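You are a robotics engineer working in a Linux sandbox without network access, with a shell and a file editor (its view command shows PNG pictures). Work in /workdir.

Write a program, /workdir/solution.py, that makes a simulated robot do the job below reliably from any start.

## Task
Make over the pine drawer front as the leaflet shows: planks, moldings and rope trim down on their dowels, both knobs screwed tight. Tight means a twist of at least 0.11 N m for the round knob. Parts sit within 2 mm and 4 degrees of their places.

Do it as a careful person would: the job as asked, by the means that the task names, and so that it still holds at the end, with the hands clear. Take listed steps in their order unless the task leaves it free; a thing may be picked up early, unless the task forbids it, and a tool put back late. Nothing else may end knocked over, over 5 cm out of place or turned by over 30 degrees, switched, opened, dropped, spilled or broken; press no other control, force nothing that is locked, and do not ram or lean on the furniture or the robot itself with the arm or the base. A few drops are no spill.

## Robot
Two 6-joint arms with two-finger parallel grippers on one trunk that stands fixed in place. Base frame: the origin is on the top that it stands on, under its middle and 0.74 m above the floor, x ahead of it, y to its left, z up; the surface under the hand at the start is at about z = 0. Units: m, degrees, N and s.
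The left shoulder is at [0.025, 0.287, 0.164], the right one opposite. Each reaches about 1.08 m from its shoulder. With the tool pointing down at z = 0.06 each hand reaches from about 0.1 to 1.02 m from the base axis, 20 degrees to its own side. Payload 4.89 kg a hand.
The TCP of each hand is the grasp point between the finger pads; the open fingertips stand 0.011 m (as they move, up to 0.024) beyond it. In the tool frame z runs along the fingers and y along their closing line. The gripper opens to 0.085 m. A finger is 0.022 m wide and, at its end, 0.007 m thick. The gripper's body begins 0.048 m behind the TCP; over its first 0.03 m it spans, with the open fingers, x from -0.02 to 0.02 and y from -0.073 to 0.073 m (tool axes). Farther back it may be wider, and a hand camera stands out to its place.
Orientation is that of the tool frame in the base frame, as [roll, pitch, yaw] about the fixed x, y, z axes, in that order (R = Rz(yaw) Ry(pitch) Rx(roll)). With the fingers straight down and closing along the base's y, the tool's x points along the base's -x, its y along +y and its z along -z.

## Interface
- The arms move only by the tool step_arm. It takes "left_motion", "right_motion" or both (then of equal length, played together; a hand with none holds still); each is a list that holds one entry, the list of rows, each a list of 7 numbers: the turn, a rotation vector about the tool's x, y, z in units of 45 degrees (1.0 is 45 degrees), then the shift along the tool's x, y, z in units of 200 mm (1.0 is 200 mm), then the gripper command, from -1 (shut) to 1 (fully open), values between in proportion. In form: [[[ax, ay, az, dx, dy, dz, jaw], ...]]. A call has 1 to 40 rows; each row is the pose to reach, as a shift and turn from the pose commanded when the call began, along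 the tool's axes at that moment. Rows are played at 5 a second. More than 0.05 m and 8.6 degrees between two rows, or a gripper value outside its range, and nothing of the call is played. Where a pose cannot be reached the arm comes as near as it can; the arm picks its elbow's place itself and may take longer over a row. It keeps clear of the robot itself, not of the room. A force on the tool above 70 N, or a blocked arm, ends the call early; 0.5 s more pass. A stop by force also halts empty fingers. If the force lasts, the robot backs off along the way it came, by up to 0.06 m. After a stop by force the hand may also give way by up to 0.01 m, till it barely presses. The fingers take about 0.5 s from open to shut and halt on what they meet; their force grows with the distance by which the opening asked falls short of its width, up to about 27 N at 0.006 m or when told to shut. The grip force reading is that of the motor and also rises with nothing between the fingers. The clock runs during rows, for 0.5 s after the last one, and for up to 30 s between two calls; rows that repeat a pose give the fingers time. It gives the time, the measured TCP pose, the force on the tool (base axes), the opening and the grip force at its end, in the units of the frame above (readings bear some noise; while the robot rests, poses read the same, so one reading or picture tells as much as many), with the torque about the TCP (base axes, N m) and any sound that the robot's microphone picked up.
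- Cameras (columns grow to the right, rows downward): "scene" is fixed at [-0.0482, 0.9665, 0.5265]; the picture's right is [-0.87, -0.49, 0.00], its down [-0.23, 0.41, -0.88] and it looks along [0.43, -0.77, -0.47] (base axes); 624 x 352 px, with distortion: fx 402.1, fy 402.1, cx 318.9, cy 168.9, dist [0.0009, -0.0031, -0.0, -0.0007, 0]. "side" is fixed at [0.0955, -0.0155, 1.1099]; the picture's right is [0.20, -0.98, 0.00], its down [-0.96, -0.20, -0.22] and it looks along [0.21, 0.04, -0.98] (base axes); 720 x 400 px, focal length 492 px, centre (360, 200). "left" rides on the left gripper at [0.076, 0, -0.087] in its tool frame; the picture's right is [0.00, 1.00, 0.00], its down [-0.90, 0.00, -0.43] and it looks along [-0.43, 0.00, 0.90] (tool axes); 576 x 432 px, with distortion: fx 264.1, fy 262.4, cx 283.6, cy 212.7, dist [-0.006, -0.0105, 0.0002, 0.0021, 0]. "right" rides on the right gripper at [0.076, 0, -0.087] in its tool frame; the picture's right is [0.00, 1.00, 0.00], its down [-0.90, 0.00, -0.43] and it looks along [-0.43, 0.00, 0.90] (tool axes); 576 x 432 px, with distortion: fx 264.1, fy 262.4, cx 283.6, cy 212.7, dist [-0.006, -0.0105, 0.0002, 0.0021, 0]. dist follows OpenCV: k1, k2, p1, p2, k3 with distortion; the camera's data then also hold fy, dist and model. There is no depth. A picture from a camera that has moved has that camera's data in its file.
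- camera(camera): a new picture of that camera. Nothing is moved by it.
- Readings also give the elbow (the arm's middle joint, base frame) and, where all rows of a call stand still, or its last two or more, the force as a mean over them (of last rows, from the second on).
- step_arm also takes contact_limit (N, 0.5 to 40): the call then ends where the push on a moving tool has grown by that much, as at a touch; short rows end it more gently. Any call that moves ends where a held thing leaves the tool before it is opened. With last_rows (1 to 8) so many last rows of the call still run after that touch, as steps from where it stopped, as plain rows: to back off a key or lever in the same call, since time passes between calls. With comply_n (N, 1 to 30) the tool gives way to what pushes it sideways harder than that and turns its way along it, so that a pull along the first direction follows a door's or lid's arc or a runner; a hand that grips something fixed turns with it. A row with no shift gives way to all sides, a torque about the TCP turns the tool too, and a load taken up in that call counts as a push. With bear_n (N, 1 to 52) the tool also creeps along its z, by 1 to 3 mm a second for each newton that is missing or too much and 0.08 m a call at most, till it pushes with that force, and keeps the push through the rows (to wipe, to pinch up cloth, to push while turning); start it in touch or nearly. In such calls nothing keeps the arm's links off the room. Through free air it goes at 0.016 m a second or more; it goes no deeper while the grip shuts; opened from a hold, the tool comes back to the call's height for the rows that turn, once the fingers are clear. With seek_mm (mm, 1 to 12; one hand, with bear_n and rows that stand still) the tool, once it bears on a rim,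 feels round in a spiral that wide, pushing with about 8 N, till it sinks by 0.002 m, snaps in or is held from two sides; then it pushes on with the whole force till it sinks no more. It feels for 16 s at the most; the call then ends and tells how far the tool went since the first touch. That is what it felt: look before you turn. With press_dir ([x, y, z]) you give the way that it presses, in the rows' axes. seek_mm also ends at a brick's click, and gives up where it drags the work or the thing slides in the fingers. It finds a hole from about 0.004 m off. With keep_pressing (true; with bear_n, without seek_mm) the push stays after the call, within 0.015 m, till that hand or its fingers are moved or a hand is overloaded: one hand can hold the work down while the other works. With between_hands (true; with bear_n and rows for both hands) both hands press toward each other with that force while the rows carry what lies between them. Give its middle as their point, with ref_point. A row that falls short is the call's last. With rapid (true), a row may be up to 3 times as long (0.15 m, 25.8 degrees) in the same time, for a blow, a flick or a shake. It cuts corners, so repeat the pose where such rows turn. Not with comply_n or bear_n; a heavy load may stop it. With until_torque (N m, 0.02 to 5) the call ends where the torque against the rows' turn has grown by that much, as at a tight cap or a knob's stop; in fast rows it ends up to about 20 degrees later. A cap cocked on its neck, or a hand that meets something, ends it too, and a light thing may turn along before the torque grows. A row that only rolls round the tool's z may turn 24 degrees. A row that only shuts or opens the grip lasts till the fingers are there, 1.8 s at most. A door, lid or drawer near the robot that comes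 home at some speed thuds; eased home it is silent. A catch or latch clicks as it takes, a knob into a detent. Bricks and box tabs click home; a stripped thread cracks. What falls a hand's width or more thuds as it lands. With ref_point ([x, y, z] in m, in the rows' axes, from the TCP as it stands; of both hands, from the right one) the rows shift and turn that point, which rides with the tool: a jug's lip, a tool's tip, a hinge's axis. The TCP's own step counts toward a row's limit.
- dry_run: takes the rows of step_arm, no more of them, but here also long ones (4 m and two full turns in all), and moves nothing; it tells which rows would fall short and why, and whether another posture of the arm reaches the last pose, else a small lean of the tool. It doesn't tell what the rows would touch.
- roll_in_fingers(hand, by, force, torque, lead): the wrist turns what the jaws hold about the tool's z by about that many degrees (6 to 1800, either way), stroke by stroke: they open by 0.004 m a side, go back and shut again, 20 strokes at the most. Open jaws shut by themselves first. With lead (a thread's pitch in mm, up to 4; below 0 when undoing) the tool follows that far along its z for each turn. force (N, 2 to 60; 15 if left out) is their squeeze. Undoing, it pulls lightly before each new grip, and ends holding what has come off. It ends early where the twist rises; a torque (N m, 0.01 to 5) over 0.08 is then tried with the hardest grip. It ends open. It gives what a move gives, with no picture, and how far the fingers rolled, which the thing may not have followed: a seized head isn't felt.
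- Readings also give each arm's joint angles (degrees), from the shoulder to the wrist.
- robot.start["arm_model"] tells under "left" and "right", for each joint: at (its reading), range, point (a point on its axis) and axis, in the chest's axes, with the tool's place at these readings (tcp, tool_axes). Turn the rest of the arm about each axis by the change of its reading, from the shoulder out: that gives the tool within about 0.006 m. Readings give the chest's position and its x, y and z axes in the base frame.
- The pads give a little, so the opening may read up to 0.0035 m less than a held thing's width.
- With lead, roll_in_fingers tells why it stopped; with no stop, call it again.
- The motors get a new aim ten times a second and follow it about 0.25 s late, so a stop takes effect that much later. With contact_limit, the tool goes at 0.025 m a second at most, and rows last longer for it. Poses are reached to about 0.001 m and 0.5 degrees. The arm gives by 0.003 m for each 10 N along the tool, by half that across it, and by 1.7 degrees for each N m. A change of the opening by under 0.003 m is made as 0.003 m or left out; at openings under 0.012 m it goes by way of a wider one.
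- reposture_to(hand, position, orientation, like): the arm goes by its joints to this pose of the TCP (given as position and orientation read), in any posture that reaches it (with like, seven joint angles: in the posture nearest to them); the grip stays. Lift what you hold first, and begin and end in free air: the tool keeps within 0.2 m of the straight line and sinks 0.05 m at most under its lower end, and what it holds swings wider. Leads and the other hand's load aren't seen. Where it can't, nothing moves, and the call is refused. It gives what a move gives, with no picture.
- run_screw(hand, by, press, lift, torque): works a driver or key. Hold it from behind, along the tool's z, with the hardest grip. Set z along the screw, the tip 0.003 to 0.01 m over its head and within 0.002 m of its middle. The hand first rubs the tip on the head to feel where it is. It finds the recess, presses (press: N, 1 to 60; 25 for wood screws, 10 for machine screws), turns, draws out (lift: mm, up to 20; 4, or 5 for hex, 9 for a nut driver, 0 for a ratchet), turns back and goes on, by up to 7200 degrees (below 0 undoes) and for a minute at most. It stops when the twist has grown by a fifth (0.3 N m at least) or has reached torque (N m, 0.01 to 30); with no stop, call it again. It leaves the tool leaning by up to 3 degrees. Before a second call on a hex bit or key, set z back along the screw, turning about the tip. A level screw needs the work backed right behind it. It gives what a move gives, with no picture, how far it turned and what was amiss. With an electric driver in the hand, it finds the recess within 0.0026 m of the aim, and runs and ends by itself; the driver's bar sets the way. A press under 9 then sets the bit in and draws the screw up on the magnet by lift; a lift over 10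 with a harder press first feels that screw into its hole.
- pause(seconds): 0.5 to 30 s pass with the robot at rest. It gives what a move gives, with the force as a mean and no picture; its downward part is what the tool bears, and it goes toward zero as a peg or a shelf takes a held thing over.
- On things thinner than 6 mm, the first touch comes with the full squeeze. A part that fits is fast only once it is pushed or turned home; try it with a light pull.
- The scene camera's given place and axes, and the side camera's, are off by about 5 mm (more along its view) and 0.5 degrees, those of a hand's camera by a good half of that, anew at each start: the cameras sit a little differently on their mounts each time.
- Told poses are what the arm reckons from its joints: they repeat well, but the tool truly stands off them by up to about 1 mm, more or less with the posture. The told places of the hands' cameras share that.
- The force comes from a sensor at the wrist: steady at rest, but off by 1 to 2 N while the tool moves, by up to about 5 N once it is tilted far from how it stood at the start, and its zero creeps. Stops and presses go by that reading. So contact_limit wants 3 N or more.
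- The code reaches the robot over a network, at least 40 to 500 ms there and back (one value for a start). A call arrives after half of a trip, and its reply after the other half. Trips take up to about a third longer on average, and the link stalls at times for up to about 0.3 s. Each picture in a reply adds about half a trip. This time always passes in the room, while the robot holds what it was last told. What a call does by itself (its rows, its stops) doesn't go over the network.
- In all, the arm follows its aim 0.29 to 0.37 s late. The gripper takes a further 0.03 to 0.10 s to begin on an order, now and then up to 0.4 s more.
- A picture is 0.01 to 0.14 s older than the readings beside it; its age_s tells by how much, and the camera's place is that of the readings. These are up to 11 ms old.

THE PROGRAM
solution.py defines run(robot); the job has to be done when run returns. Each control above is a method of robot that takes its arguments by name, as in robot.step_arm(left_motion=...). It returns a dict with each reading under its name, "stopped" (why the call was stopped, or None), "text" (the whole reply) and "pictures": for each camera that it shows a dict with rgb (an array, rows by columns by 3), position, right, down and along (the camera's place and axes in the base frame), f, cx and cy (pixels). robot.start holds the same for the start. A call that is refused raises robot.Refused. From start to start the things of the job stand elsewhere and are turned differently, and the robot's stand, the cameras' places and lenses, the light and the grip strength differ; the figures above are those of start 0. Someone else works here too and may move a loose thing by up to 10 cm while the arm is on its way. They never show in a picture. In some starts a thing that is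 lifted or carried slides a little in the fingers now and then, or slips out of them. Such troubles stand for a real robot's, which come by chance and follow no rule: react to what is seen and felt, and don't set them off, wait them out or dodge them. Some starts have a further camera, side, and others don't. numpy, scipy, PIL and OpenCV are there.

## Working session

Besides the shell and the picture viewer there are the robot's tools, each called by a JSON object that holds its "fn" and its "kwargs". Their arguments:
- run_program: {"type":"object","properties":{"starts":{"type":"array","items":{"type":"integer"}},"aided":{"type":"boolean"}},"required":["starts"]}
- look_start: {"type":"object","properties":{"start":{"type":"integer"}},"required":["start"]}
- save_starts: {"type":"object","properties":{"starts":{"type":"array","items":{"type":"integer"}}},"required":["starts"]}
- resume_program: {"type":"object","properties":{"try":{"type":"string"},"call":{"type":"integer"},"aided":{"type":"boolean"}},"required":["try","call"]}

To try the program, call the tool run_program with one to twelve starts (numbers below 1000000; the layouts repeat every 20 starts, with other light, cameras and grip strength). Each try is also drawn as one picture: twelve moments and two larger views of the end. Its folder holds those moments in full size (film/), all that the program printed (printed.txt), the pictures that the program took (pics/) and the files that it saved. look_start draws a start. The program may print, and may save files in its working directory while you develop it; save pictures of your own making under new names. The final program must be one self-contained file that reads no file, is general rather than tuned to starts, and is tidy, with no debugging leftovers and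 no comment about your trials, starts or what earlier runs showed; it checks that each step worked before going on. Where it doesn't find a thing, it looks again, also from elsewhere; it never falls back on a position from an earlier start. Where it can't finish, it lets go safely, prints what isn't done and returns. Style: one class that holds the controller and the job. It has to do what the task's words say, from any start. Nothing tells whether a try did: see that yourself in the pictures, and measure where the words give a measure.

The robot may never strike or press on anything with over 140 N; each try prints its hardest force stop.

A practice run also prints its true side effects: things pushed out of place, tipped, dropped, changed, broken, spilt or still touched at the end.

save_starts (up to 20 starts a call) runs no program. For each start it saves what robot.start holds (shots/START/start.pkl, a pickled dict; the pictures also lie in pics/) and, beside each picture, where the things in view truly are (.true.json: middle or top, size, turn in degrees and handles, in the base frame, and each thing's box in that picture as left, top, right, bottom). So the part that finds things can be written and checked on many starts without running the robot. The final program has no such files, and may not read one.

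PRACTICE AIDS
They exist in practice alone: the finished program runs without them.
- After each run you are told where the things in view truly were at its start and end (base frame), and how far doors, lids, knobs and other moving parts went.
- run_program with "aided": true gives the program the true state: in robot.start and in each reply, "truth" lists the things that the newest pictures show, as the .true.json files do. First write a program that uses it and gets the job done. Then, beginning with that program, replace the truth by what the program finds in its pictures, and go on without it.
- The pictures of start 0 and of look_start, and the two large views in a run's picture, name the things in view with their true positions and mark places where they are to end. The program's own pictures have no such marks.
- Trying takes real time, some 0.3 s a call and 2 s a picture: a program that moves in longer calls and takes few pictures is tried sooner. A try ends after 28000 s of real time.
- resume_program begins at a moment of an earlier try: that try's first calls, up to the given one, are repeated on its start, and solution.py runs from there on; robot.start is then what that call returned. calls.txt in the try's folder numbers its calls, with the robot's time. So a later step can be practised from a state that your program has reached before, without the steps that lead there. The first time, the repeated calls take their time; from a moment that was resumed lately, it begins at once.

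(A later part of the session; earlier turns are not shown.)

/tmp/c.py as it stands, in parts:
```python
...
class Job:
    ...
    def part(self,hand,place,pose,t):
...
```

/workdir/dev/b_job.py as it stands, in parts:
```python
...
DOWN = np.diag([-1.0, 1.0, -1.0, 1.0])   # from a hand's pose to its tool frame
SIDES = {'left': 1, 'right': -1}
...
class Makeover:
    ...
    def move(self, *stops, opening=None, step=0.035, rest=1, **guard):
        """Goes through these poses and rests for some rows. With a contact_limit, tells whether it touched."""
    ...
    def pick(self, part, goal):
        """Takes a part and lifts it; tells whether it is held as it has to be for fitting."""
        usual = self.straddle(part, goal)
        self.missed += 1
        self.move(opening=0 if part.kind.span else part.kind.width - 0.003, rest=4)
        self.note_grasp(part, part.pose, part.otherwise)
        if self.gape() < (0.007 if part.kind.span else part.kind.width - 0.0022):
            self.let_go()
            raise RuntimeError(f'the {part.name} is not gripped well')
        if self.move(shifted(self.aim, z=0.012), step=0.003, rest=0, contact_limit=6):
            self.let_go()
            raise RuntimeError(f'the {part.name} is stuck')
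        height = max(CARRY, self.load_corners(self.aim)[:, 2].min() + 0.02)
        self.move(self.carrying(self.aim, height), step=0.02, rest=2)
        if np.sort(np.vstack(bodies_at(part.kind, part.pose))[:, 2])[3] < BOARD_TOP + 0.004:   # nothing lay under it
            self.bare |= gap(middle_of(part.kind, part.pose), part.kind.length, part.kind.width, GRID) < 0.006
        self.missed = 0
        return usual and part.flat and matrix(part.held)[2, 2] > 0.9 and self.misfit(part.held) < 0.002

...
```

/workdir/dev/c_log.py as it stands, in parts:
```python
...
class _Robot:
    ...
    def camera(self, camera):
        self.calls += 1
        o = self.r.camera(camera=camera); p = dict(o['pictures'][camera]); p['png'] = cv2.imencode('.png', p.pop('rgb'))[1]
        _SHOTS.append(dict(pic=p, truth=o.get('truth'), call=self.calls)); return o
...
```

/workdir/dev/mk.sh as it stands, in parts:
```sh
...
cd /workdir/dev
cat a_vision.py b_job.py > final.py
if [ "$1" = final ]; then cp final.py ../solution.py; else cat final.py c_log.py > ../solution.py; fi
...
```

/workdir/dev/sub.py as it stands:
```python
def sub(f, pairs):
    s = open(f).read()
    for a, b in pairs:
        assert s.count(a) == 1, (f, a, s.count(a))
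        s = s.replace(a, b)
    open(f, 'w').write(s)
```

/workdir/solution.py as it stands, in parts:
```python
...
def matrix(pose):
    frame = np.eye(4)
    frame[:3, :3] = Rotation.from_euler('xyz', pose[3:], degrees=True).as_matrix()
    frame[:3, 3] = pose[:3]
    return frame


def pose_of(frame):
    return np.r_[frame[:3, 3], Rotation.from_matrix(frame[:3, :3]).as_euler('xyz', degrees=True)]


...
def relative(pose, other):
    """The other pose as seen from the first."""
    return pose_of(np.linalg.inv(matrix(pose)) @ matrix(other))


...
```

```bash
cd /workdir/dev; python3 - <<'EOF'
from sub import sub
sub('b_job.py', [
('''            raise RuntimeError(f'the {part.name} is not gripped well')
''', '''            raise RuntimeError(f'the {part.name} is not gripped well')
        if self.reading[self.hand + '_grasp_force'] < 12:   # a knob is gripped gently, but it must not slide
            self.move(opening=0, rest=3)
'''),
])
for s in (120,124,129):
    L=[l.split() for l in open(f'/workdir/runs/043_start{s}/calls.txt') if l[0].isdigit()]
    cams=[(int(l[0]),float(l[1])) for l in L if l[3]=='camera']
    print(s,[(a,b) for a,b in zip(cams,cams[1:]) if b[0]-a[0]>22 and a[1]<700], [c for c in cams if c[0]<130][-14:])
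EOF
cat > ex16.py <<'EOF'

def run(robot):
    st = dict(robot.start)
    for h in SIDES:
        o = robot.camera(camera=h)
        if st[h + '_position'][2] < 0.2:
            P = pose_of(matrix(np.r_[st[h + '_position'], st[h + '_orientation']]) @ DOWN)
            print(h, np.round(P * [1e3, 1e3, 1e3, 1, 1, 1], 1).tolist(), st[h + '_opening'], st[h + '_grasp_force'])
            for t in o['truth']:
                if 'plank' in t['name'] or 'pine' in t['name']:
                    print(t['name'], t['centre'], t['yaw'], t['tilt'], np.round(relative(P, np.r_[t['centre'], 0, 0, t['yaw']]) * [1e3, 1e3, 1e3, 1, 1, 1], 1).tolist())
EOF
cat final_v5.py ex16.py > ../solution.py
```

```text
120 [((70, 134.4), (130, 223.1)), ((263, 453.0), (297, 505.1))] [(35, 66.0), (37, 70.3), (40, 78.5), (42, 82.9), (44, 86.1), (47, 105.2), (49, 107.2), (51, 108.9), (53, 111.4), (55, 113.4), (57, 115.1), (64, 125.2), (68, 130.0), (70, 134.4)]
124 [((71, 148.2), (131, 247.5))] [(35, 73.0), (37, 77.7), (40, 86.0), (42, 90.8), (44, 94.1), (47, 113.3), (49, 115.7), (51, 117.8), (53, 120.7), (55, 123.0), (57, 125.1), (65, 137.9), (69, 143.5), (71, 148.2)]
129 [((199, 356.8), (264, 461.7))] [(93, 181.7), (95, 183.6), (97, 186.3), (99, 188.3), (101, 190.2), (105, 197.0), (113, 211.1), (115, 213.6), (117, 216.1), (119, 218.6), (121, 221.1), (124, 227.0), (126, 229.5), (128, 232.0)]
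```

```bash
cd /workdir; ls; ls runs | tail -8; cat dev/mk.sh; cat dev/ex16.py; wc -l dev/a_vision.py dev/b_job.py
```

```text
dev
pics
runs
shots
showtruth.py
solution.py
start0
043_start123
043_start124
043_start125
043_start126
043_start127
043_start128
043_start129
044_start121
#!/bin/bash
cd /workdir/dev
cat a_vision.py b_job.py > final.py
if [ "$1" = final ]; then cp final.py ../solution.py; else cat final.py c_log.py > ../solution.py; fi
python3 -c "import ast;ast.parse(open('../solution.py').read())" && awk 'length>120{print FILENAME": "FNR" long"}' final.py; wc -l final.py

def run(robot):
    st = dict(robot.start)
    for h in SIDES:
        o = robot.camera(camera=h)
        if st[h + '_position'][2] < 0.2:
            P = pose_of(matrix(np.r_[st[h + '_position'], st[h + '_orientation']]) @ DOWN)
            print(h, np.round(P * [1e3, 1e3, 1e3, 1, 1, 1], 1).tolist(), st[h + '_opening'], st[h + '_grasp_force'])
            for t in o['truth']:
                if 'plank' in t['name'] or 'pine' in t['name']:
                    print(t['name'], t['centre'], t['yaw'], t['tilt'], np.round(relative(P, np.r_[t['centre'], 0, 0, t['yaw']]) * [1e3, 1e3, 1e3, 1, 1, 1], 1).tolist())
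  683 dev/a_vision.py
  700 dev/b_job.py
 1383 total
```

```bash
cd /workdir/dev; cat b_job.py | sed -n 1,480p
```

```text
# ---------------------------------------------------------------- the arms

DOWN = np.diag([-1.0, 1.0, -1.0, 1.0])   # from a hand's pose to its tool frame
SIDES = {'left': 1, 'right': -1}
BASES = {'left': (0.06, 0.42), 'right': (0.06, -0.42)}
PARKED = {'left': (0.50, 0.30, 0.56, 0, 0, 0), 'right': (0.50, -0.32, 0.55, 0, 0, 0)}
OPEN = 0.085
CAMERA = 0.076   # how far a hand's camera stands behind its TCP
CLEAR = 0.11     # a TCP this high passes over all that is on the board
CARRY = 0.062    # height of a carried part's underside

SURVEYS = [   # (x, y on the hand's own side, z) of the pictures that chart the board
    [(0.46, 0.36, 0.25), (0.46, 0.10, 0.25), (0.30, 0.10, 0.25), (0.30, 0.36, 0.25)],
    [(0.52, 0.37, 0.31), (0.52, 0.18, 0.31), (0.40, 0.03, 0.28), (0.28, 0.18, 0.28), (0.31, 0.37, 0.28)],
]
SIGHTINGS = [   # (x, y, z, pitch, yaw) over the drawer front, to calibrate a camera
    (0.05, 0, 0.165, 25, 0), (0.02, -0.1, 0.095, 0, 0), (0, -0.07, 0.095, 0, 90),
    (0, 0.07, 0.095, 0, -90), (0.02, 0.1, 0.095, 0, 0),
]
AROUND = [(-1, -1), (-1, 0.1), (-1, 1), (1, 1), (1, -0.1), (1, -1)]   # views of a part, along and across it
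LEAFLET = 0.175  # farther than this beyond the board's middle, the leaflet slopes up
BACK = 0.41      # how far beyond the board's middle the back wall stands
WALL = 0.62      # how far to the right of it the side wall stands
LEAN = 48        # how far a hand may lean at the board
PROBES = [(0, 0), (0.0017, 0), (-0.0017, 0), (0, 0.0013), (0, -0.0013), (0.0034, 0), (-0.0034, 0)]
TIGHT = 0.18     # N m, with a margin over the 0.11 that is asked for
ATTEMPTS = 12


def raised(pose):
    return at_height(pose, max(pose[2], CLEAR))


def heading(hand, pose):
    """The yaw at which the wrist is in the middle of its range, with the hand at this place."""
    reach = np.subtract(pose[:2], BASES[hand])
    return math.degrees(math.atan2(reach[1], reach[0]) + SIDES[hand] * math.asin(0.133 / max(np.hypot(*reach), 0.14)))


def facing(hand, pose, either_way=False):
    """The pose, or also its like turned end for end, with the yaw at which the wrist is turned least."""
    middle = heading(hand, pose)
    if either_way and abs(wrap(pose[5] - middle)) > 90:
        pose = end_for_end(pose)
    return np.r_[pose[:5], middle + wrap(pose[5] - middle)]


def rightmost(hand, pose):
    """The least y that a forearm's axis reaches, with the hand at this pose."""
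    wrist, up = backed(pose, 0.242), matrix(pose)[:3, 2]
    way = math.radians(heading(hand, wrist))
    lean = math.atan2(up @ [math.cos(way), math.sin(way), 0], up[2])
    reach = math.sqrt(max(math.dist(wrist[:2], BASES[hand]) ** 2 - 0.133 ** 2, 0)) - 0.1 * math.cos(lean)
    rise = wrist[2] - 0.164 + 0.1 * math.sin(lean)
    span = math.hypot(reach, rise)
    elbow = 0.425 * math.sin(math.atan2(reach, rise) - math.acos(min((0.0269 + span ** 2) / (0.85 * span), 1)))
    return BASES[hand][1] + min(each * math.sin(way) for each in (elbow, reach))


class Makeover:
    """Controls the hands, one at a time, and does the job. A check that fails raises RuntimeError."""

    def __init__(self, robot):
        self.robot, self.reading = robot, robot.start
        self.told = {hand: np.linalg.inv(self.tool(hand)) @ camera_frame(robot.start['pictures'][hand])
                     for hand in SIDES}
        self.mounts = {}      # calibrated camera mounts
        self.hand = 'right'   # the hand at work
        self.aim, self.openings = self.where(), dict.fromkeys(SIDES, OPEN)
        self.board = self.front = self.bare = None
        self.middle = np.array([0.4, 0.08])   # of the board; till it is seen, where the wall would be nearest
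        self.loose = None     # charted parts; None while the chart is out of date
        self.load = None      # the part in the hand
        self.doubted = np.zeros(2)
        self.surveys = 0
        self.missed = self.lost = self.relaid = 0   # grips, searches and layings flat that came in a row
        self.seated = []

    # ------------------------------------------------------------ moving

    def tool(self, hand):
        return matrix(np.r_[self.reading[hand + '_position'], self.reading[hand + '_orientation']])

    def where(self):
        return facing(self.hand, pose_of(self.tool(self.hand) @ DOWN))

    def gape(self):
        return self.reading[self.hand + '_opening']

    def can_go(self, pose, hand=None):
        """Whether a hand reaches this pose with its arm clear of the arms' bases and of the walls."""
        hand = hand or self.hand
        return (min(math.dist(pose[:2], base) for base in BASES.values()) > max(0.258 - 0.33 * pose[2], 0.2)
                and math.dist(pose[:2], BASES[hand]) < 0.92 - 0.3 * pose[2] and pose[0] < self.middle[0] + BACK - 0.12
                and min(rightmost(hand, raised(pose)), pose[1] - 0.06) > self.middle[1] - WALL + 0.056)

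    def eased(self, pose):
        """The pose, moved toward the far side of the board's middle till the hand can go there."""
        way = np.linspace(pose, np.r_[self.middle + [0.1, 0], pose[2:]], 60)
        return next(filter(self.can_go, way), way[-1])

    def move(self, *stops, opening=None, step=0.035, rest=1, **guard):
        """Goes through these poses and rests for some rows. With a contact_limit, tells whether it touched."""
        if opening is not None:
            self.openings[self.hand] = opening
        path = [self.aim]
        for stop in stops:
            change = np.subtract(stop, path[-1])
            count = math.ceil(max(np.linalg.norm(change[:3]) / step, np.linalg.norm(change[3:]) / 7) - 0.01)
            path += list(np.linspace(path[-1], stop, count + 1)[1:])
        path = path[1:] + [path[-1]] * max(rest, len(path) == 1)
        for first in range(0, len(path), 22):
            back = np.linalg.inv(matrix(self.aim) @ DOWN)
            frames = [back @ matrix(pose) @ DOWN for pose in path[first:first + 22]]
            rows = [np.r_[Rotation.from_matrix(frame[:3, :3]).as_rotvec(degrees=True) / 45, frame[:3, 3] / 0.2,
                          2 * self.openings[self.hand] / OPEN - 1].tolist() for frame in frames]
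            self.reading = self.robot.step_arm(**{self.hand + '_motion': [rows]}, **guard)
            self.aim = path[first + len(rows) - 1]
            if self.reading['stopped']:
                self.aim = self.where()
                if guard and 'as much as was asked' in self.reading['stopped']:
                    return True
                raise RuntimeError(self.reading['stopped'])
        error = self.where() - self.aim
        if np.linalg.norm(error[:3]) > 0.006 or np.abs(error[3:]).max() > 3:
            self.aim = self.where()
        elif stops and not guard:
            self.aim = self.aim + 0.3 * error   # learns the arm's steady offset
        return False

    def settle(self, pose):
        """Goes to a pose exactly; a small hop frees the joints from sticking."""
        self.move(pose)
        for _ in range(4):
            error = self.where() - pose
            if np.linalg.norm(error[:3]) > 0.006 or np.abs(error[3:]).max() > 3:
                raise RuntimeError('the hand did not get to its goal')
            if np.abs(error[:2]).max() < 0.0003 and np.abs(error[3:]).max() < 0.16:
                return
            self.aim = self.aim + 0.5 * error
            self.move(shifted(pose, z=0.003), pose)

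    def touch(self, *stops, force=4.5, step=0.002):
        """Goes slowly through these poses till it meets something, and gives the TCP's height."""
        self.move(*stops, step=step, rest=0, contact_limit=force)
        return self.where()[2]

    def travel(self, pose, **options):
        """Goes to a pose over the top of things, and round the places where the arm has no room."""
        start, end = raised(self.aim), raised(pose)
        between = np.linspace(start, end, 2 + int(math.dist(start[:3], end[:3]) / 0.035))[1:-1]
        self.move(start, *map(self.eased, between), end, pose, **options)

    def change_hands(self):
        self.hand = 'left' if self.hand == 'right' else 'right'
        self.aim = self.where()

    def use(self, hand):
        if hand != self.hand:
            self.travel(PARKED[self.hand])
            self.change_hands()

    def bring(self, pose):
        """Carries the load to a pose, turning it over the middle of the board, away from the leaflet."""
        offset, middle = self.load.held[0], self.middle[0]
        start, end = [shifted(at_height(each, max(self.aim[2], pose[2])), offset) for each in (self.aim, pose)]
        turning = np.linspace(np.r_[middle, start[1:]], np.r_[middle, end[1:]], 2 + int(abs(offset) / 0.03))
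        self.move(*[self.eased(shifted(each, -offset)) for each in (start, *turning, end)], pose, rest=2)

    # ------------------------------------------------------------ looking

    def look(self, pose=None):
        """A view from where the hand is, or from as near this pose as the arm and the leaning leaflet allow."""
        if pose is not None:
            height = max(pose[2], 0.085 + 1.55 * (pose[0] - self.middle[0] - LEAFLET))
            self.travel(self.eased(at_height(pose, height)), opening=OPEN, rest=2)
        picture = self.robot.camera(camera=self.hand)['pictures'][self.hand]
        return make_view(picture, self.hand, self.tool(self.hand), self.mounts.get(self.hand, self.told[self.hand]),
                         self.gape())

    def seated_at(self, place):
        return compose(self.front, place.pose)

    def outward(self, place):
        return np.r_[matrix(self.front)[:3, :3] @ place.outward, 0, 0, 0]

    def wanted(self):
        """Names of the parts that are not yet in their places."""
        return [place.name for place in PLACES[len(self.seated):]]

    def known(self):
        """Tints and bodies of the drawer front and of the parts that are in their places."""
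        return tinted(FRONT, self.front) + [each for place in self.seated
                                            for each in tinted(place.kind, self.seated_at(place))]

    def off_board(self, point):
        return gap(self.board.pose, self.board.length, self.board.width, point)

    def off_front(self, point):
        return gap(self.front, FRONT.length, FRONT.width, point)

    def room_at(self, pose):
        """How much of the board round this spot is bare."""
        return self.bare[np.linalg.norm(GRID - pose[:2], axis=2) < 0.014].sum()

    def survey(self):
        """Charts the board with both hands, and finds the drawer front and the loose parts."""
        views = []
        for hand in sorted(SIDES, key=lambda each: each != self.hand):
            self.use(hand)
            views += [self.look([x, 0.03 + SIDES[hand] * y, z, 0, 0, 0]) for x, y, z in SURVEYS[self.surveys % 2]]
        self.surveys += 1
        self.board = find_board(views) or self.board
        if self.board is None:
            raise RuntimeError('the work board is not seen')
        self.middle = self.board.pose[:2]
        tints = chart(views, BOARD_TOP + FACE + 0.006 * bool(self.seated))
        solid = tints['pine'] + bool(self.seated) * (tints['plank'] + tints['grey'])
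        fronts = find_footprints({BOARD_TOP: solid * ~self.board.foreign}, FRONT.length, FRONT.width, 1)
        if not fronts:
            raise RuntimeError('the drawer front is not seen')
        guess = fronts[0][1]
        if self.front is None:
            self.calibrate(guess)
            for view in views:
                view.camera = view.tool @ self.mounts[view.hand]
        else:
            self.front = np.r_[guess[:5], self.front[5] + wrap(guess[5] - self.front[5], 180)]
            self.measure_front(views, 0.01, (10, 6, 3, 2))
        self.take_stock(views)

    def calibrate(self, guess):
        """Finds which way round the bare drawer front lies and, by it, how the cameras sit on the hands."""
        across = np.r_[guess[:2], 0, 0, 0, wrap(guess[5] + 90, 180)]
        for hand in sorted(SIDES.keys() - self.mounts.keys(), key=lambda each: each != self.hand):
            self.use(hand)
            views = [self.look(shifted(across, x, y, z, 0, pitch, yaw)) for x, y, z, pitch, yaw in SIGHTINGS]
            mount, guess, share = fit_mount(fit_bare_front(views, guess), self.told[hand])
            if share < 0.7:
                raise RuntimeError('the pictures of the drawer front do not agree')
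            self.mounts[hand] = mount
        fit = fit_bare_front([self.look(shifted(across, 0.02, 0, 0.15))], guess)[0]
        if fit.pins < 3:
            raise RuntimeError("the drawer front's dowels are not seen")
        self.front = level(at_height(fit.pose, BOARD_TOP))

    def measure_front(self, views, spread=0.003, reaches=(8, 4, 2), hiders=()):
        """Brings the drawer front's pose up to date, by its outline and its free pins."""
        bodies = FRONT.bodies + [body for place in self.seated for body in bodies_at(place.kind, place.pose)]
        fit = fit_pose(views, self.front, bodies, (spread, spread, 0, 0, 0, 300 * spread), reaches, ALL_PINS, hiders)
        if fit.share < 0.5 or fit.doubt[:2].max() > 0.001:
            raise RuntimeError('the drawer front is not where it was')
        self.front = fit.pose

    def take_stock(self, views):
        """Lists what may be loose parts, also on top of the drawer front, and charts the bare board."""
        charts = {z: chart(views, z + 0.011, self.known()) for z in BOARD_TOP + np.array([0, FACE, FACE + 0.015])}
        unexplained = 1.0 * ~self.board.foreign
        self.loose = []
        for names, length, width in FAMILIES:
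            kind = KINDS[names[-1]]
            count = sum(name in names for name in self.wanted())
            layers = {z: tints[kind.tint] * unexplained * (1 if z == BOARD_TOP else self.off_front(GRID) < 0.1)
                      for z, tints in charts.items()}
            spare = (1 + self.lost) * bool(count)
            for rank, (score, pose) in enumerate(find_footprints(layers, length, width, count + spare)):
                pose[2] = BOARD_TOP if self.off_front(pose) > 0 else max(pose[2], BOARD_TOP + FACE)
                self.loose.append(SimpleNamespace(names=names, name=name_of(views, pose, names), pose=pose,
                                                  score=score))
                if score > CLEARLY and rank < count and self.lost % 3 < 2:   # small parts in a row may look like one
                    unexplained[gap(pose, kind.length, kind.width, GRID) < 0.002] = 0
        ground = cv2.blur(charts[BOARD_TOP]['board'] + charts[BOARD_TOP]['table'], (3, 3))
        self.bare = (ground > 0.5) & (self.off_front(GRID) > 0)

    def look_round(self, kind, pose):
        """Views of a part from above and from both sides."""
        turn = 0 if kind.span else 90 * self.lost   # a knob that was not found is sought from other sides
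        over = facing(self.hand, shifted(at_height(pose, CLEAR), yaw=turn), either_way=True)
        reach = max(kind.length / 2 - 0.03, 0.05)
        return [self.look(shifted(over, CAMERA + x * reach, y * 0.11)) for x, y in AROUND]

    def inspect(self, charted, known):
        """Measures a charted part; gives None if it isn't there."""
        views = self.look_round(KINDS[charted.name], charted.pose)
        ground = BOARD_TOP if self.off_board(charted.pose) < -0.012 else 0.0
        names = [name for name in charted.names if name in self.wanted()]
        return identify(views, charted.pose, names, known, ground)

    def find(self, name):
        """Measures charted parts, the likeliest first, till one is of this kind or has to be laid flat."""
        def promise(charted):
            points = np.vstack([charted.pose[:3], *bodies_at(KINDS[charted.name], charted.pose)])
            in_the_way = self.off_front(points).min() < 0.01 and charted.score > CLEARLY
            return charted.score + 0.5 * (charted.name == name) + in_the_way
        known = self.known()
        for charted in sorted((each for each in self.loose if name in each.names), key=promise, reverse=True):
            handy = self.can_go(at_height(charted.pose, 0.035), 'right')
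            self.use('right' if handy and charted.pose[1] < self.middle[1] + 0.12 else 'left')
            part = self.inspect(charted, known)
            if part and (part.name == name or not part.flat):
                self.loose, self.lost = [other for other in self.loose if other is not charted], 0
                return part
            if part:
                known += tinted(part.kind, part.pose)
        self.lost += 1
        raise RuntimeError(f'no {name} is found')

    # ------------------------------------------------------------ picking up

    def knob_grip(self, part):
        """Where to grip a knob's head, the width there, and how far short of that the hand may stop."""
        head, axis = backed(part.pose, 0.026)[:3], matrix(part.pose)[:3, 2]
        if axis[2] > 0.8:
            def room(yaw):
                return min(self.room_at(shifted(np.r_[head, 0, 0, yaw], y=side * 0.034)) for side in (-1, 1))
            pose = facing(self.hand, np.r_[head, 0, 0, max(range(0, 180, 15), key=room)], either_way=True)
        else:   # leaning toward the head, the hand has less far to swing to stand the knob up
            def room(yaw):
                wrist = shifted(np.r_[head, 0, 0, yaw], -0.14)
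                return (wrist[0] < self.middle[0] + LEAFLET and self.can_go(wrist)) * (1 + self.off_front(wrist))
            yaw = max([math.degrees(math.atan2(-axis[1], -axis[0]))] if axis[2] > -0.9 else (0, 90, -90), key=room)
            pose = facing(self.hand, np.r_[head, 0, -30 * (room(yaw) > 0), yaw])
        return backed(pose, fingertip(part.kind.width) - 0.006), part.kind.width, 0.005

    def bar_grip(self, part, goal, along):
        """Where to grip a bar, so that the wrist can turn it to the goal; else as knob_grip."""
        kind = part.kind
        pose = facing(self.hand, middle_of(kind, part.pose) * [1, 1, 1, 0, 1, 1], either_way=True)
        if kind.mitred and part.flat:
            def strain(grip):
                return max(abs(wrap(each[5] + grip[5] - part.pose[5] - heading(self.hand, each)))
                           for each in (part.pose, goal))
            pose = min(pose, end_for_end(pose), key=strain)
        pose = compose(pose, [along * (kind.length - 2 * kind.mitred * kind.width), 0, 0, 0, 0, 0])
        corners = np.vstack(bodies_at(kind, relative(pose, part.pose)))
        low, high = corners.min(0), corners.max(0)
        width, tips = max(high[1] - low[1], kind.width), low[2] + (kind.grip if part.flat else 0.002)
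        if self.relaid % 2 and not (part.flat or self.missed):   # still askew: it may lie on one that moved with it
            tips = max(tips, -0.002)
        for place in self.seated:   # the fingers stay above a seated part that lies between them
            seat = self.seated_at(place)
            if gap(seat, place.kind.length, place.kind.width, pose) < width / 2 + 0.002 and not part.flat:
                tips = max(tips, seat[2] + place.kind.height + 0.002 - pose[2])
        grip = compose(pose, [0, (low[1] + high[1]) / 2, tips + fingertip(width), 0, 0, 0])
        return facing(self.hand, grip), width, high[2] - 0.004 - tips

    def grips(self, part, goal):
        """The grips to try in turn: how far to open beyond the part's width, and the rest as knob_grip."""
        if not part.kind.span:
            return [(spare, *self.knob_grip(part)) for spare in (0.012, 0.005)]
        middles, ends = [[grip for grip in (self.bar_grip(part, goal, along) for along in choice)
                          if self.can_go(grip[0]) and grip[2] > -0.004] for choice in ((0, 0.07, -0.07), (0.42, -0.42))]
        return [(spare, *grip) for grip in middles[:1] for spare in (0.012, 0.005)] + [(0.012, *grip) for grip in ends]

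    def straddle(self, part, goal):
        """Gets the open fingers down on both sides of a part; tells whether by the usual grip."""
        for spare, pose, width, slack in self.grips(part, goal)[self.missed:]:
            self.travel(backed(pose, 0.045), opening=width + spare)
            probe = backed(pose, fingertip(width + spare) - fingertip(width))   # as deep as the shut fingers go
            self.touch(probe, step=0.005)
            short = relative(probe, self.where())[2]
            if short < max(slack, 0.001):
                self.settle(backed(pose, max(short - 0.0005, 0)))
                self.check_unmoved(part)
                return math.dist(pose[:2], part.pose[:2]) < 0.03 and short < 0.003
            self.move(backed(self.aim, 0.005))
            self.check_unmoved(part)
        self.shove(part)
        raise RuntimeError(f'the fingers had no room beside the {part.name}')

    def check_unmoved(self, part):
        """A last look before the fingers shut. A place that was measured twice alike is trusted."""
        if not part.flat or math.dist(self.doubted, part.pose[:2]) < 0.002:
            return
        spread = (0, 0.004, 0, 0, 0, 2) if part.kind.span else (0.004, 0.004, 0, 0, 0, 0)
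        fit = fit_pose([self.look()], part.pose, part.kind.bodies, spread, (16, 8, 4, 2))
        swing = math.radians(fit.change[5]) * part.kind.length / 2
        if fit.share < 0.4 or np.abs([*fit.change[:2], swing]).max() > 0.0015:
            self.doubted = part.pose[:2]
            raise RuntimeError(f'the {part.name} has moved')

    def shove(self, part):
        """Pushes a part lengthwise with the shut fingers, if it can away from the middle of the drawer front."""
        self.missed = 0
        middle = level(middle_of(part.kind, part.pose))
        x, y = np.sign(relative(middle, self.front)[:2])
        if not self.can_go(shifted(middle, x * (part.kind.length / 2 + 0.02), z=0.02)):
            x = -x
        corners = np.vstack(bodies_at(part.kind, relative(middle, part.pose)))
        end = corners[corners[:, 0] * x > 0]
        start = shifted(middle, x * (np.abs(end[:, 0]).max() + 0.018), -y * 0.008, end[:, 2].min() + 0.004)
        finish = shifted(start, -x * 0.075)
        start, finish = [backed(facing(self.hand, np.r_[each[:5], start[5]], True), fingertip(0))
                         for each in (start, finish)]
        if not self.can_go(start):
            return
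        self.travel(shifted(start, z=0.045), opening=0)
        height = self.touch(start, step=0.005) + 0.002
        self.move(at_height(start, height))
        self.touch(np.r_[finish[:2], height, start[3:]], force=3.5, step=0.005)
        self.move(shifted(self.aim, z=0.03))

    def pick(self, part, goal):
        """Takes a part and lifts it; tells whether it is held as it has to be for fitting."""
        usual = self.straddle(part, goal)
        self.missed += 1
        self.move(opening=0 if part.kind.span else part.kind.width - 0.003, rest=4)
        self.note_grasp(part, part.pose, part.otherwise)
        if self.gape() < (0.007 if part.kind.span else part.kind.width - 0.0022):
            self.let_go()
            raise RuntimeError(f'the {part.name} is not gripped well')
        if self.reading[self.hand + '_grasp_force'] < 12:   # a knob is gripped gently, but it must not slide
            self.move(opening=0, rest=3)
        if self.move(shifted(self.aim, z=0.012), step=0.003, rest=0, contact_limit=6):
            self.let_go()
            raise RuntimeError(f'the {part.name} is stuck')
        height = max(CARRY, self.load_corners(self.aim)[:, 2].min() + 0.02)
        self.move(self.carrying(self.aim, height), step=0.02, rest=2)
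        if np.sort(np.vstack(bodies_at(part.kind, part.pose))[:, 2])[3] < BOARD_TOP + 0.004:   # nothing lay under it
            self.bare |= gap(middle_of(part.kind, part.pose), part.kind.length, part.kind.width, GRID) < 0.006
        self.missed = 0
        return usual and part.flat and matrix(part.held)[2, 2] > 0.9 and self.misfit(part.held) < 0.002

    def note_grasp(self, part, *poses):
        """Notes how a part sits in the fingers, which square it up; their gape tells which of the poses it had."""
        def squared(pose):
            middle = relative(self.where(), middle_of(part.kind, pose)) * [1, 0, 1, 1, 1, 1]
            axis = matrix(middle)[:3, 2]
            lean = math.degrees(math.atan2(axis[0], axis[2])) * (not part.flat)
            middle[3:] = 90 * np.round(middle[3:] / 90) if part.kind.span else (0, lean, 0)
            return backed(middle, -part.kind.height / 2)
        self.load = part
        part.held = min(map(squared, poses), key=self.misfit)

    def misfit(self, held):
        """How far the fingers' gape is from the width of the load, if it were held like this."""
        return abs(self.gape() + 0.0003 - np.ptp(np.vstack(bodies_at(self.load.kind, held))[:, 1]))

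    def load_corners(self, pose):
        """Corners of the load, with the hand at this pose."""
        return np.vstack(bodies_at(self.load.kind, compose(pose, self.load.held)))

    def carrying(self, pose, height=CARRY):
        """This pose of the hand, raised or lowered till the load's lowest corner is at this height."""
        return shifted(pose, z=height - self.load_corners(pose)[:, 2].min())

    def holding(self, pose):
        """The hand's pose that puts its load at this pose."""
        hand = pose_of(matrix(pose) @ np.linalg.inv(matrix(self.load.held)))
        if not self.load.kind.mitred and abs(wrap(hand[5] - heading(self.hand, pose))) > 90:
            hand = pose_of(matrix(end_for_end(pose)) @ np.linalg.inv(matrix(self.load.held)))
        return facing(self.hand, hand)

    def let_go(self):
        self.move(opening=min(max(self.gape(), 0.006) + 0.009, OPEN), rest=3)
        self.load = None
        self.move(backed(self.aim, 0.03))

    # ------------------------------------------------------------ righting a part

    def hand_over(self):
        """Passes the bar to the other hand, which takes it by its other two faces: a quarter turn toward upright."""
        part, side = self.load, SIDES[self.hand]
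        corners = self.load_corners(np.zeros(6))
        width, height = np.ptp(corners, axis=0)[1:]
        meeting = np.r_[self.middle, CLEAR, 0, 0, 25 * side]
        giving = backed(shifted(meeting, roll=-45 * side), -corners[:, 2].min() - height / 2)
        taking = backed(shifted(meeting, -0.05, roll=45 * side),
                        fingertip(height) + max(0.005 - width / 2, width / 2 - 0.014))

        def uprightness(pose):
            return round(matrix(relative(taking, compose(pose, part.held)))[2, 2])
        giving = facing(self.hand, max(giving, end_for_end(giving), key=uprightness))
        self.bring(level(giving))
        self.move(giving)
        bar = compose(self.where(), part.held)
        self.change_hands()
        taken = self.attempt(lambda: self.take_over(taking, height), 'handing over')
```

```bash
cd /workdir/dev; cat b_job.py | sed -n 480,700p
```

```text
        taken = self.attempt(lambda: self.take_over(taking, height), 'handing over')
        if taken:
            self.note_grasp(part, bar)
            self.change_hands()
        try:
            self.move(opening=self.gape() + 0.016 if taken else OPEN, rest=3)
            self.move(backed(self.aim, 0.1), level(backed(self.aim, 0.2)))
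            self.travel(PARKED[self.hand])
        finally:
            self.change_hands()
        self.move(level(self.aim), rest=2)
        if not taken:
            raise RuntimeError(f'the {part.name} was not handed over')

    def take_over(self, pose, width):
        self.move(backed(pose, 0.08), opening=width + 0.02)
        if self.move(pose, step=0.005, contact_limit=5):
            raise RuntimeError('a finger met the part')
        self.move(opening=0, rest=4)
        if abs(self.gape() - width) > 0.004:
            raise RuntimeError('the part is not between the fingers')

    def turn_upright(self):
        """Hands a bar that is held by its middle to and fro till its underside is down."""
        if self.load.kind.span and abs(self.load.held[0]) < 0.01:
            for _ in range(2):
                if matrix(self.load.held)[2, 2] < 0.5 and self.misfit(self.load.held) < 0.002:
                    self.hand_over()

    def lay_aside(self):
        """Lays the load down on a free spot; the hand leans to stand a knob up."""
        part, side = self.load, SIDES[self.hand]
        lean = 0 if part.kind.span else float(np.clip(-part.held[4], -LEAN, LEAN))
        near = self.middle + [0, side * 0.26] if abs(lean) > 15 else self.aim

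        def laying(spot):
            spot = facing(self.hand, spot, either_way=True)
            if abs(lean) > 15:
                spot[5] = heading(self.hand, spot) - 90 * side * np.sign(lean)
            pose = self.carrying(shifted(spot, pitch=lean), BOARD_TOP)
            return np.r_[pose[:2] + spot[:2] - middle_of(part.kind, compose(pose, part.held))[:2], pose[2:]]
        self.bare &= self.off_front(GRID) > 0
        spots = filter(self.can_go, free_spots(self.bare, self.board, part.kind, near))
        pose = next(filter(self.can_go, map(laying, spots)))
        self.bring(self.carrying(level(pose), CARRY + 0.02))
        self.move(self.carrying(pose))
        self.touch(self.carrying(pose, BOARD_TOP - 0.01), force=4, step=0.004)
        self.let_go()

    # ------------------------------------------------------------ fitting a part

    def lower_onto_pins(self, place, goal, entry):
        """Lowers the load till it is less than entry above its seat, feeling round for the holes if need be."""
        tips, outward = FACE + place.pin[2][1] - place.pose[2], self.outward(place)
        probes = [shifted(goal, x, y) for x, y in PROBES]
        if entry > tips:   # it is let go above its pins, so only its neighbour can be in the way
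            tips, probes = entry - 0.0015, [goal + step * outward for step in (0, 0.0008, 0.0016)]
        for pose in probes:
            self.move(at_height(self.aim, max(self.aim[2], goal[2] + tips + 0.011)))
            self.settle(shifted(pose, z=tips + 0.011) + 0.003 * outward)
            if self.touch(shifted(pose, z=tips + 0.0015), shifted(pose, z=-0.002)) < goal[2] + entry:
                return
            if place.kind.span and self.touch(shifted(pose, z=-0.003), force=12) < goal[2] + entry:
                return
        raise RuntimeError(f'the {place.name} does not go onto its pins')

    def viewpoint(self, place, pose):
        """This pose of the hand, moved to where its camera sees the place's pins and the drawer front's end."""
        extent = FRONT.width if place.outward[0] else FRONT.length
        return shifted(pose, 0.1 - extent / 2) - 0.04 * self.outward(place)

    def check_level(self):
        """A bar that droops, or hangs to one side of the fingers, cannot be set on its pins."""
        fit = fit_pose([self.look()], compose(self.where(), self.load.held), self.load.kind.bodies,
                       (0, 0.001, 0.002, 0, 4, 1))
        if abs(fit.change[4]) > 3.5:
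            raise RuntimeError(f'the {self.load.name} hangs askew')

    def set_bar(self, place):
        """Sets the bar in the hand on its pins, and lets go."""
        self.check_level()
        self.bring(self.viewpoint(place, self.carrying(self.holding(self.seated_at(place)))))
        self.measure_front([self.look()], hiders=[self.load_corners(self.where())])
        goal = self.holding(self.seated_at(place))
        self.move(at_height(goal, self.aim[2]))
        self.lower_onto_pins(place, goal, place.kind.entry)
        self.let_go()

    def set_knob(self, place):
        """Stands the knob in the hand on its stud; gives the hand's pose there."""
        stud = np.r_[self.seated_at(place)[:5], heading(self.hand, self.seated_at(place))]
        self.bring(shifted(self.holding(stud), 0.04, z=0.045))
        self.move(shifted(self.holding(stud), 0.04, z=0.02), rest=2)
        view = self.look()
        pixel, match = find_pin(view, matrix(at_height(stud, BOARD_TOP + FACE)), STUD, 6)
        if match < 0.6:
            raise RuntimeError('the stud is not where it was')
        stud[:2] = on_plane(view, pixel, BOARD_TOP + FACE + STUD[2][1])[:2]
        goal = self.holding(stud)
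        beside = goal + np.r_[matrix(self.front)[:3, 0] * 0.025, 0, 0, 0]
        self.move(at_height(beside, self.aim[2]), shifted(beside, z=0.008))
        height = self.touch(shifted(beside, z=-0.009))
        if height < goal[2] - 0.007:
            raise RuntimeError('the knob has slid in the fingers')
        self.lower_onto_pins(place, at_height(goal, height), 0.0071)
        return at_height(goal, self.aim[2])

    def screw_tight(self, place, pose):
        """Screws the knob under the hand home, and lets go."""
        knob = place.kind
        self.load, self.openings[self.hand] = None, knob.width + 0.014
        for _ in range(7):
            self.reading = self.robot.roll_in_fingers(hand=self.hand, by=720, force=20, torque=TIGHT, lead=1.0)
            self.aim = self.where()
            if self.reading['stopped']:
                break
            self.settle(at_height(pose, self.seated_at(place)[2] + knob.grip + fingertip(knob.width)))
        tight = 'torque asked for' in (self.reading['stopped'] or '')
        self.move(shifted(self.aim, z=0.04))
        if not tight:
            raise RuntimeError('the knob did not come tight')

    def press_home(self, place):
        """Presses on a part with the shut fingers, and checks that its top is where it belongs."""
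        top = shifted(facing(self.hand, self.seated_at(place), either_way=True), z=place.kind.height + fingertip(0))
        reach = place.kind.span + 0.035 * (place.name == 'drilled plank')
        self.travel(shifted(top, -reach, z=0.035), opening=0)
        for _ in range(2):
            heights = []
            for x in sorted({-reach, reach}):
                self.move(at_height(self.aim, top[2] + 0.035), shifted(top, x, z=0.035), shifted(top, x, z=0.02))
                heights.append(self.touch(shifted(top, x, z=-0.007), force=12 if reach else 5) - top[2])
            if np.abs(heights).max() < 0.0018:
                return self.move(shifted(self.aim, z=0.03))
            if reach and min(heights) > 0.004:   # a bar that stands on its pins may drop if it is rubbed to and fro
                self.move(*[shifted(self.aim, x, y, -0.001) for x, y in PROBES], step=0.001)
        self.move(shifted(self.aim, z=0.03))
        raise RuntimeError(f'the {place.name} is not down')

    # ------------------------------------------------------------ the job

    def fetch_and_fit(self, place):
        part, goal = self.find(place.name), self.seated_at(place)
        miss = relative(goal, part.pose)
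        if not part.kind.span and np.hypot(*miss[:2]) < 0.004 and matrix(miss)[2, 2] > 0.9:
            pose = self.knob_grip(SimpleNamespace(kind=part.kind, pose=shifted(goal, z=0.003)))[0]
            self.travel(pose, opening=part.kind.width + 0.012)
            self.screw_tight(place, pose)
        elif not self.pick(part, goal):
            self.relaid += 1
            self.turn_upright()
            raise RuntimeError(f'the {place.name} lay askew and is laid flat first')
        elif part.kind.span:
            self.set_bar(place)
        else:
            self.screw_tight(place, self.set_knob(place))
        self.relaid = 0
        self.press_home(place)

    def adopt(self, place):
        """Presses home a bar that already lies on its place, and checks that its mitres point the right way."""
        self.press_home(place)
        if place.kind.mitred:
            goal = self.seated_at(place)
            pose = fit_flat(self.look_round(place.kind, goal), goal, place.kind, goal[2])
            if pose is not None and abs(wrap(pose[5] - goal[5])) > 90:
                raise RuntimeError(f'the {place.name} lies the wrong way round')

    def fill(self, place):
        """Gets a part into this place and checks it."""
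        if self.loose is None:
            self.survey()
        goal = self.seated_at(place)
        there = place.kind.span and any(place.name in each.names and math.dist(each.pose[:2], goal[:2]) < 0.008
                                        for each in self.loose)
        if not (there and self.attempt(lambda: self.adopt(place), place.name)):
            self.fetch_and_fit(place)
        self.seated.append(place)
        above = shifted(facing(self.hand, at_height(self.front, CLEAR), either_way=True), -0.06)
        if not self.attempt(lambda: self.measure_front([self.look(above)]), place.name):
            self.loose = None

    def attempt(self, step, name):
        """Tells whether a step passed its checks."""
        try:
            step()
        except (RuntimeError, self.robot.Refused) as trouble:
            print(f'{name}: {trouble}')
            return False
        return True

    def recover(self):
        """Frees the hands and raises them; the board is then charted anew."""
        self.loose = None
        if self.load and self.gape() > 0.007 and 'left the tool' not in (self.reading['stopped'] or ''):
            self.attempt(self.lay_aside, 'laying aside')
        for _ in SIDES:
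            self.attempt(self.withdraw, 'withdrawing')
            self.change_hands()

    def withdraw(self):
        if self.load or self.gape() > self.openings[self.hand] + 0.0015:
            self.let_go()
        if math.dist(self.aim[:3], PARKED[self.hand][:3]) > 0.02:
            self.travel(PARKED[self.hand])

    def run(self):
        self.recover()
        for place in PLACES:
            for _ in range(ATTEMPTS):
                if self.attempt(lambda: self.fill(place), place.name):
                    break
                self.recover()
            else:
                break
        self.attempt(self.withdraw, 'withdrawing')
        print('Not done: ' + ', '.join(self.wanted()) if self.wanted() else 'The drawer front is made over.')


def run(robot):
    Makeover(robot).run()
```

{"fn": "resume_program", "kwargs": {"try": "043_start120", "call": 70, "aided": true}}

```text
start 120: the program ran to its end; ended at 135 s after 2 calls; force stops 0; side effects: front plank1 is still touched; picture: runs/045_start120/film.png
truly, at the start (base frame, m): pine drawer front middle [0.298, 0.073, 0.028], turned -89.0 degrees; long molding middle [0.429, 0.075, 0.018], turned -89.0 degrees; long molding middle [0.483, 0.077, 0.018], turned 91.0 degrees; short molding middle [0.298, -0.147, 0.018], turned -179.0 degrees; short molding middle [0.299, -0.203, 0.018], turned 1.0 degrees; drilled plank middle [0.345, 0.369, 0.015], turned 1.0 degrees; dark plank middle [0.346, 0.302, 0.015], turned 1.0 degrees; dark plank middle [0.356, 0.532, 0.014], turned 13.0 degrees; rope trim middle [0.371, -0.271, 0.017], turned 1.0 degrees; round knob middle [0.433, -0.145, 0.026], turned -89.0 degrees; round knob middle [0.435, -0.206, 0.026], turned -89.0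 degrees; drawer front leaflet middle [0.678, 0.113, 0.133], turned -89.0 degrees; drawer front work board middle [0.363, 0.074, 0.005], turned -89.0 degrees
truly, at the end (base frame, m): pine drawer front middle [0.298, 0.073, 0.028], turned -89.0 degrees; long molding middle [0.429, 0.075, 0.018], turned -89.0 degrees; long molding middle [0.483, 0.077, 0.018], turned 91.0 degrees; short molding middle [0.298, -0.147, 0.018], turned -179.0 degrees; short molding middle [0.299, -0.203, 0.018], turned 1.0 degrees; drilled plank middle [0.345, 0.369, 0.015], turned 1.0 degrees; dark plank middle [0.3, 0.141, 0.063], turned -89.0 degrees; dark plank middle [0.356, 0.532, 0.014], turned 13.0 degrees; rope trim middle [0.371, -0.271, 0.017], turned 1.0 degrees; round knob middle [0.433, -0.145, 0.026], turned -89.0 degrees; round knob middle [0.435, -0.206, 0.026], turned -89.0 degrees; drawer front work board middle [0.363, 0.074, 0.005], turned -89.0 degrees; drawer front leaflet middle [0.678, 0.113, 0.133], turned -89.0 degrees
left [299.5, 142.0, 88.9, -0.2, 0.0, -88.9] 0.0339 22.4
pine drawer front [0.298, 0.073, 0.028] -89.0 0 [69.0, -2.6, -60.9, 0.2, 0.0, -0.1]
drilled plank [0.345, 0.369, 0.015] 1.0 0 [-226.1, 50.1, -73.7, 0.0, -0.2, 89.9]
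dark plank [0.3, 0.141, 0.063] -89.0 0 [1.0, 0.6, -25.9, 0.2, 0.0, -0.1]
dark plank [0.356, 0.532, 0.014] 13.0 9 [-388.8, 64.2, -74.7, -0.0, -0.2, 101.9]
```

{"fn": "resume_program", "kwargs": {"try": "043_start124", "call": 71, "aided": true}}

```text
start 124: the program ran to its end; ended at 149 s after 2 calls; force stops 0; side effects: front plank2 is still touched; picture: runs/046_start124/film.png
truly, at the start (base frame, m): pine drawer front middle [0.325, 0.022, 0.028], turned -91.0 degrees; long molding middle [0.456, 0.021, 0.018], turned -91.0 degrees; long molding middle [0.509, 0.02, 0.018], turned 89.0 degrees; short molding middle [0.318, -0.198, 0.018], turned 179.0 degrees; short molding middle [0.317, -0.253, 0.018], turned -1.0 degrees; drilled plank middle [0.382, 0.316, 0.015], turned -1.0 degrees; dark plank middle [0.381, 0.249, 0.015], turned -1.0 degrees; dark plank middle [0.382, 0.383, 0.015], turned -1.0 degrees; rope trim middle [0.386, -0.324, 0.017], turned -1.0 degrees; round knob middle [0.453, -0.199, 0.026], turned -91.0 degrees; round knob middle [0.452, -0.261, 0.026], turned -91.0 degrees; drawer front leaflet middle [0.684, 0.039, 0.133], turned -90.0 degrees; drawer front work board middle [0.39, 0.021, 0.005], turned -91.0 degrees
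truly, at the end (base frame, m): pine drawer front middle [0.325, 0.022, 0.028], turned -91.0 degrees; long molding middle [0.456, 0.021, 0.018], turned -91.0 degrees; long molding middle [0.509, 0.02, 0.018], turned 89.0 degrees; short molding middle [0.318, -0.198, 0.018], turned 179.0 degrees; short molding middle [0.317, -0.253, 0.018], turned -1.0 degrees; drilled plank middle [0.382, 0.316, 0.015], turned -1.0 degrees; dark plank middle [0.381, 0.249, 0.015], turned -1.0 degrees; dark plank middle [0.329, 0.092, 0.063], turned -91.0 degrees; rope trim middle [0.386, -0.324, 0.017], turned -1.0 degrees; round knob middle [0.453, -0.199, 0.026], turned -91.0 degrees; round knob middle [0.452, -0.261, 0.026], turned -91.0 degrees; drawer front work board middle [0.39, 0.021, 0.005], turned -91.0 degrees; drawer front leaflet middle [0.684, 0.039, 0.133], turned -90.0 degrees
left [329.3, 91.8, 88.6, 0.2, 0.1, -90.6] 0.0341 27.8
pine drawer front [0.325, 0.022, 0.028] -91.0 0 [69.9, -3.8, -60.5, -0.2, -0.1, -0.4]
drilled plank [0.382, 0.316, 0.015] -1.0 0 [-224.6, 50.1, -74.2, -0.1, 0.2, 89.6]
dark plank [0.381, 0.249, 0.015] -1.0 0 [-157.6, 49.8, -74.0, -0.1, 0.2, 89.6]
dark plank [0.329, 0.092, 0.063] -91.0 0 [-0.2, -0.4, -25.6, -0.2, -0.1, -0.4]
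```

{"fn": "resume_program", "kwargs": {"try": "043_start129", "call": 199, "aided": true}}

```text
start 129: the program ran to its end; ended at 357 s after 2 calls; force stops 0; side effects: front plank0 is still touched; picture: runs/047_start129/film.png
truly, at the start (base frame, m): pine drawer front middle [0.293, 0.072, 0.028], turned -91.0 degrees; long molding middle [0.424, 0.07, 0.018], turned -91.0 degrees; long molding middle [0.478, 0.07, 0.018], turned 89.0 degrees; short molding middle [0.286, -0.148, 0.018], turned 179.0 degrees; short molding middle [0.285, -0.203, 0.018], turned -1.0 degrees; drilled plank middle [0.35, 0.366, 0.015], turned -1.0 degrees; dark plank middle [0.349, 0.299, 0.015], turned -1.0 degrees; dark plank middle [0.35, 0.433, 0.015], turned -1.0 degrees; rope trim middle [0.374, -0.263, 0.017], turned 178.0 degrees; round knob middle [0.421, -0.15, 0.026], turned -91.0 degrees; round knob middle [0.42, -0.212, 0.026], turned -91.0 degrees; drawer front leaflet middle [0.668, 0.064, 0.133], turned -88.0 degrees; drawer front work board middle [0.358, 0.071, 0.005], turned -91.0 degrees
truly, at the end (base frame, m): pine drawer front middle [0.293, 0.072, 0.028], turned -91.0 degrees; long molding middle [0.424, 0.07, 0.018], turned -91.0 degrees; long molding middle [0.478, 0.07, 0.018], turned 89.0 degrees; short molding middle [0.286, -0.148, 0.018], turned 179.0 degrees; short molding middle [0.285, -0.203, 0.018], turned -1.0 degrees; drilled plank middle [0.263, 0.141, 0.067], turned -91.0 degrees; dark plank middle [0.337, 0.071, 0.033], turned -90.0 degrees; dark plank middle [0.266, 0.072, 0.033], turned -91.0 degrees; rope trim middle [0.374, -0.263, 0.017], turned 178.0 degrees; round knob middle [0.421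, -0.15, 0.026], turned -91.0 degrees; round knob middle [0.42, -0.212, 0.026], turned -91.0 degrees; drawer front work board middle [0.358, 0.071, 0.005], turned -91.0 degrees; drawer front leaflet middle [0.668, 0.064, 0.133], turned -88.0 degrees
left [262.6, 140.4, 89.2, 0.2, 0.3, -90.3] 0.0343 35.9
pine drawer front [0.293, 0.072, 0.028] -91.0 0 [68.6, 30.5, -60.9, -0.2, -0.3, -0.7]
drilled plank [0.263, 0.141, 0.067] -91.0 0 [-0.5, 0.3, -22.2, -0.2, -0.3, -0.7]
dark plank [0.337, 0.071, 0.033] -90.0 0 [69.3, 74.6, -56.1, -0.2, -0.3, 0.3]
dark plank [0.266, 0.072, 0.033] -91.0 0 [68.7, 3.6, -55.9, -0.2, -0.3, -0.7]
```

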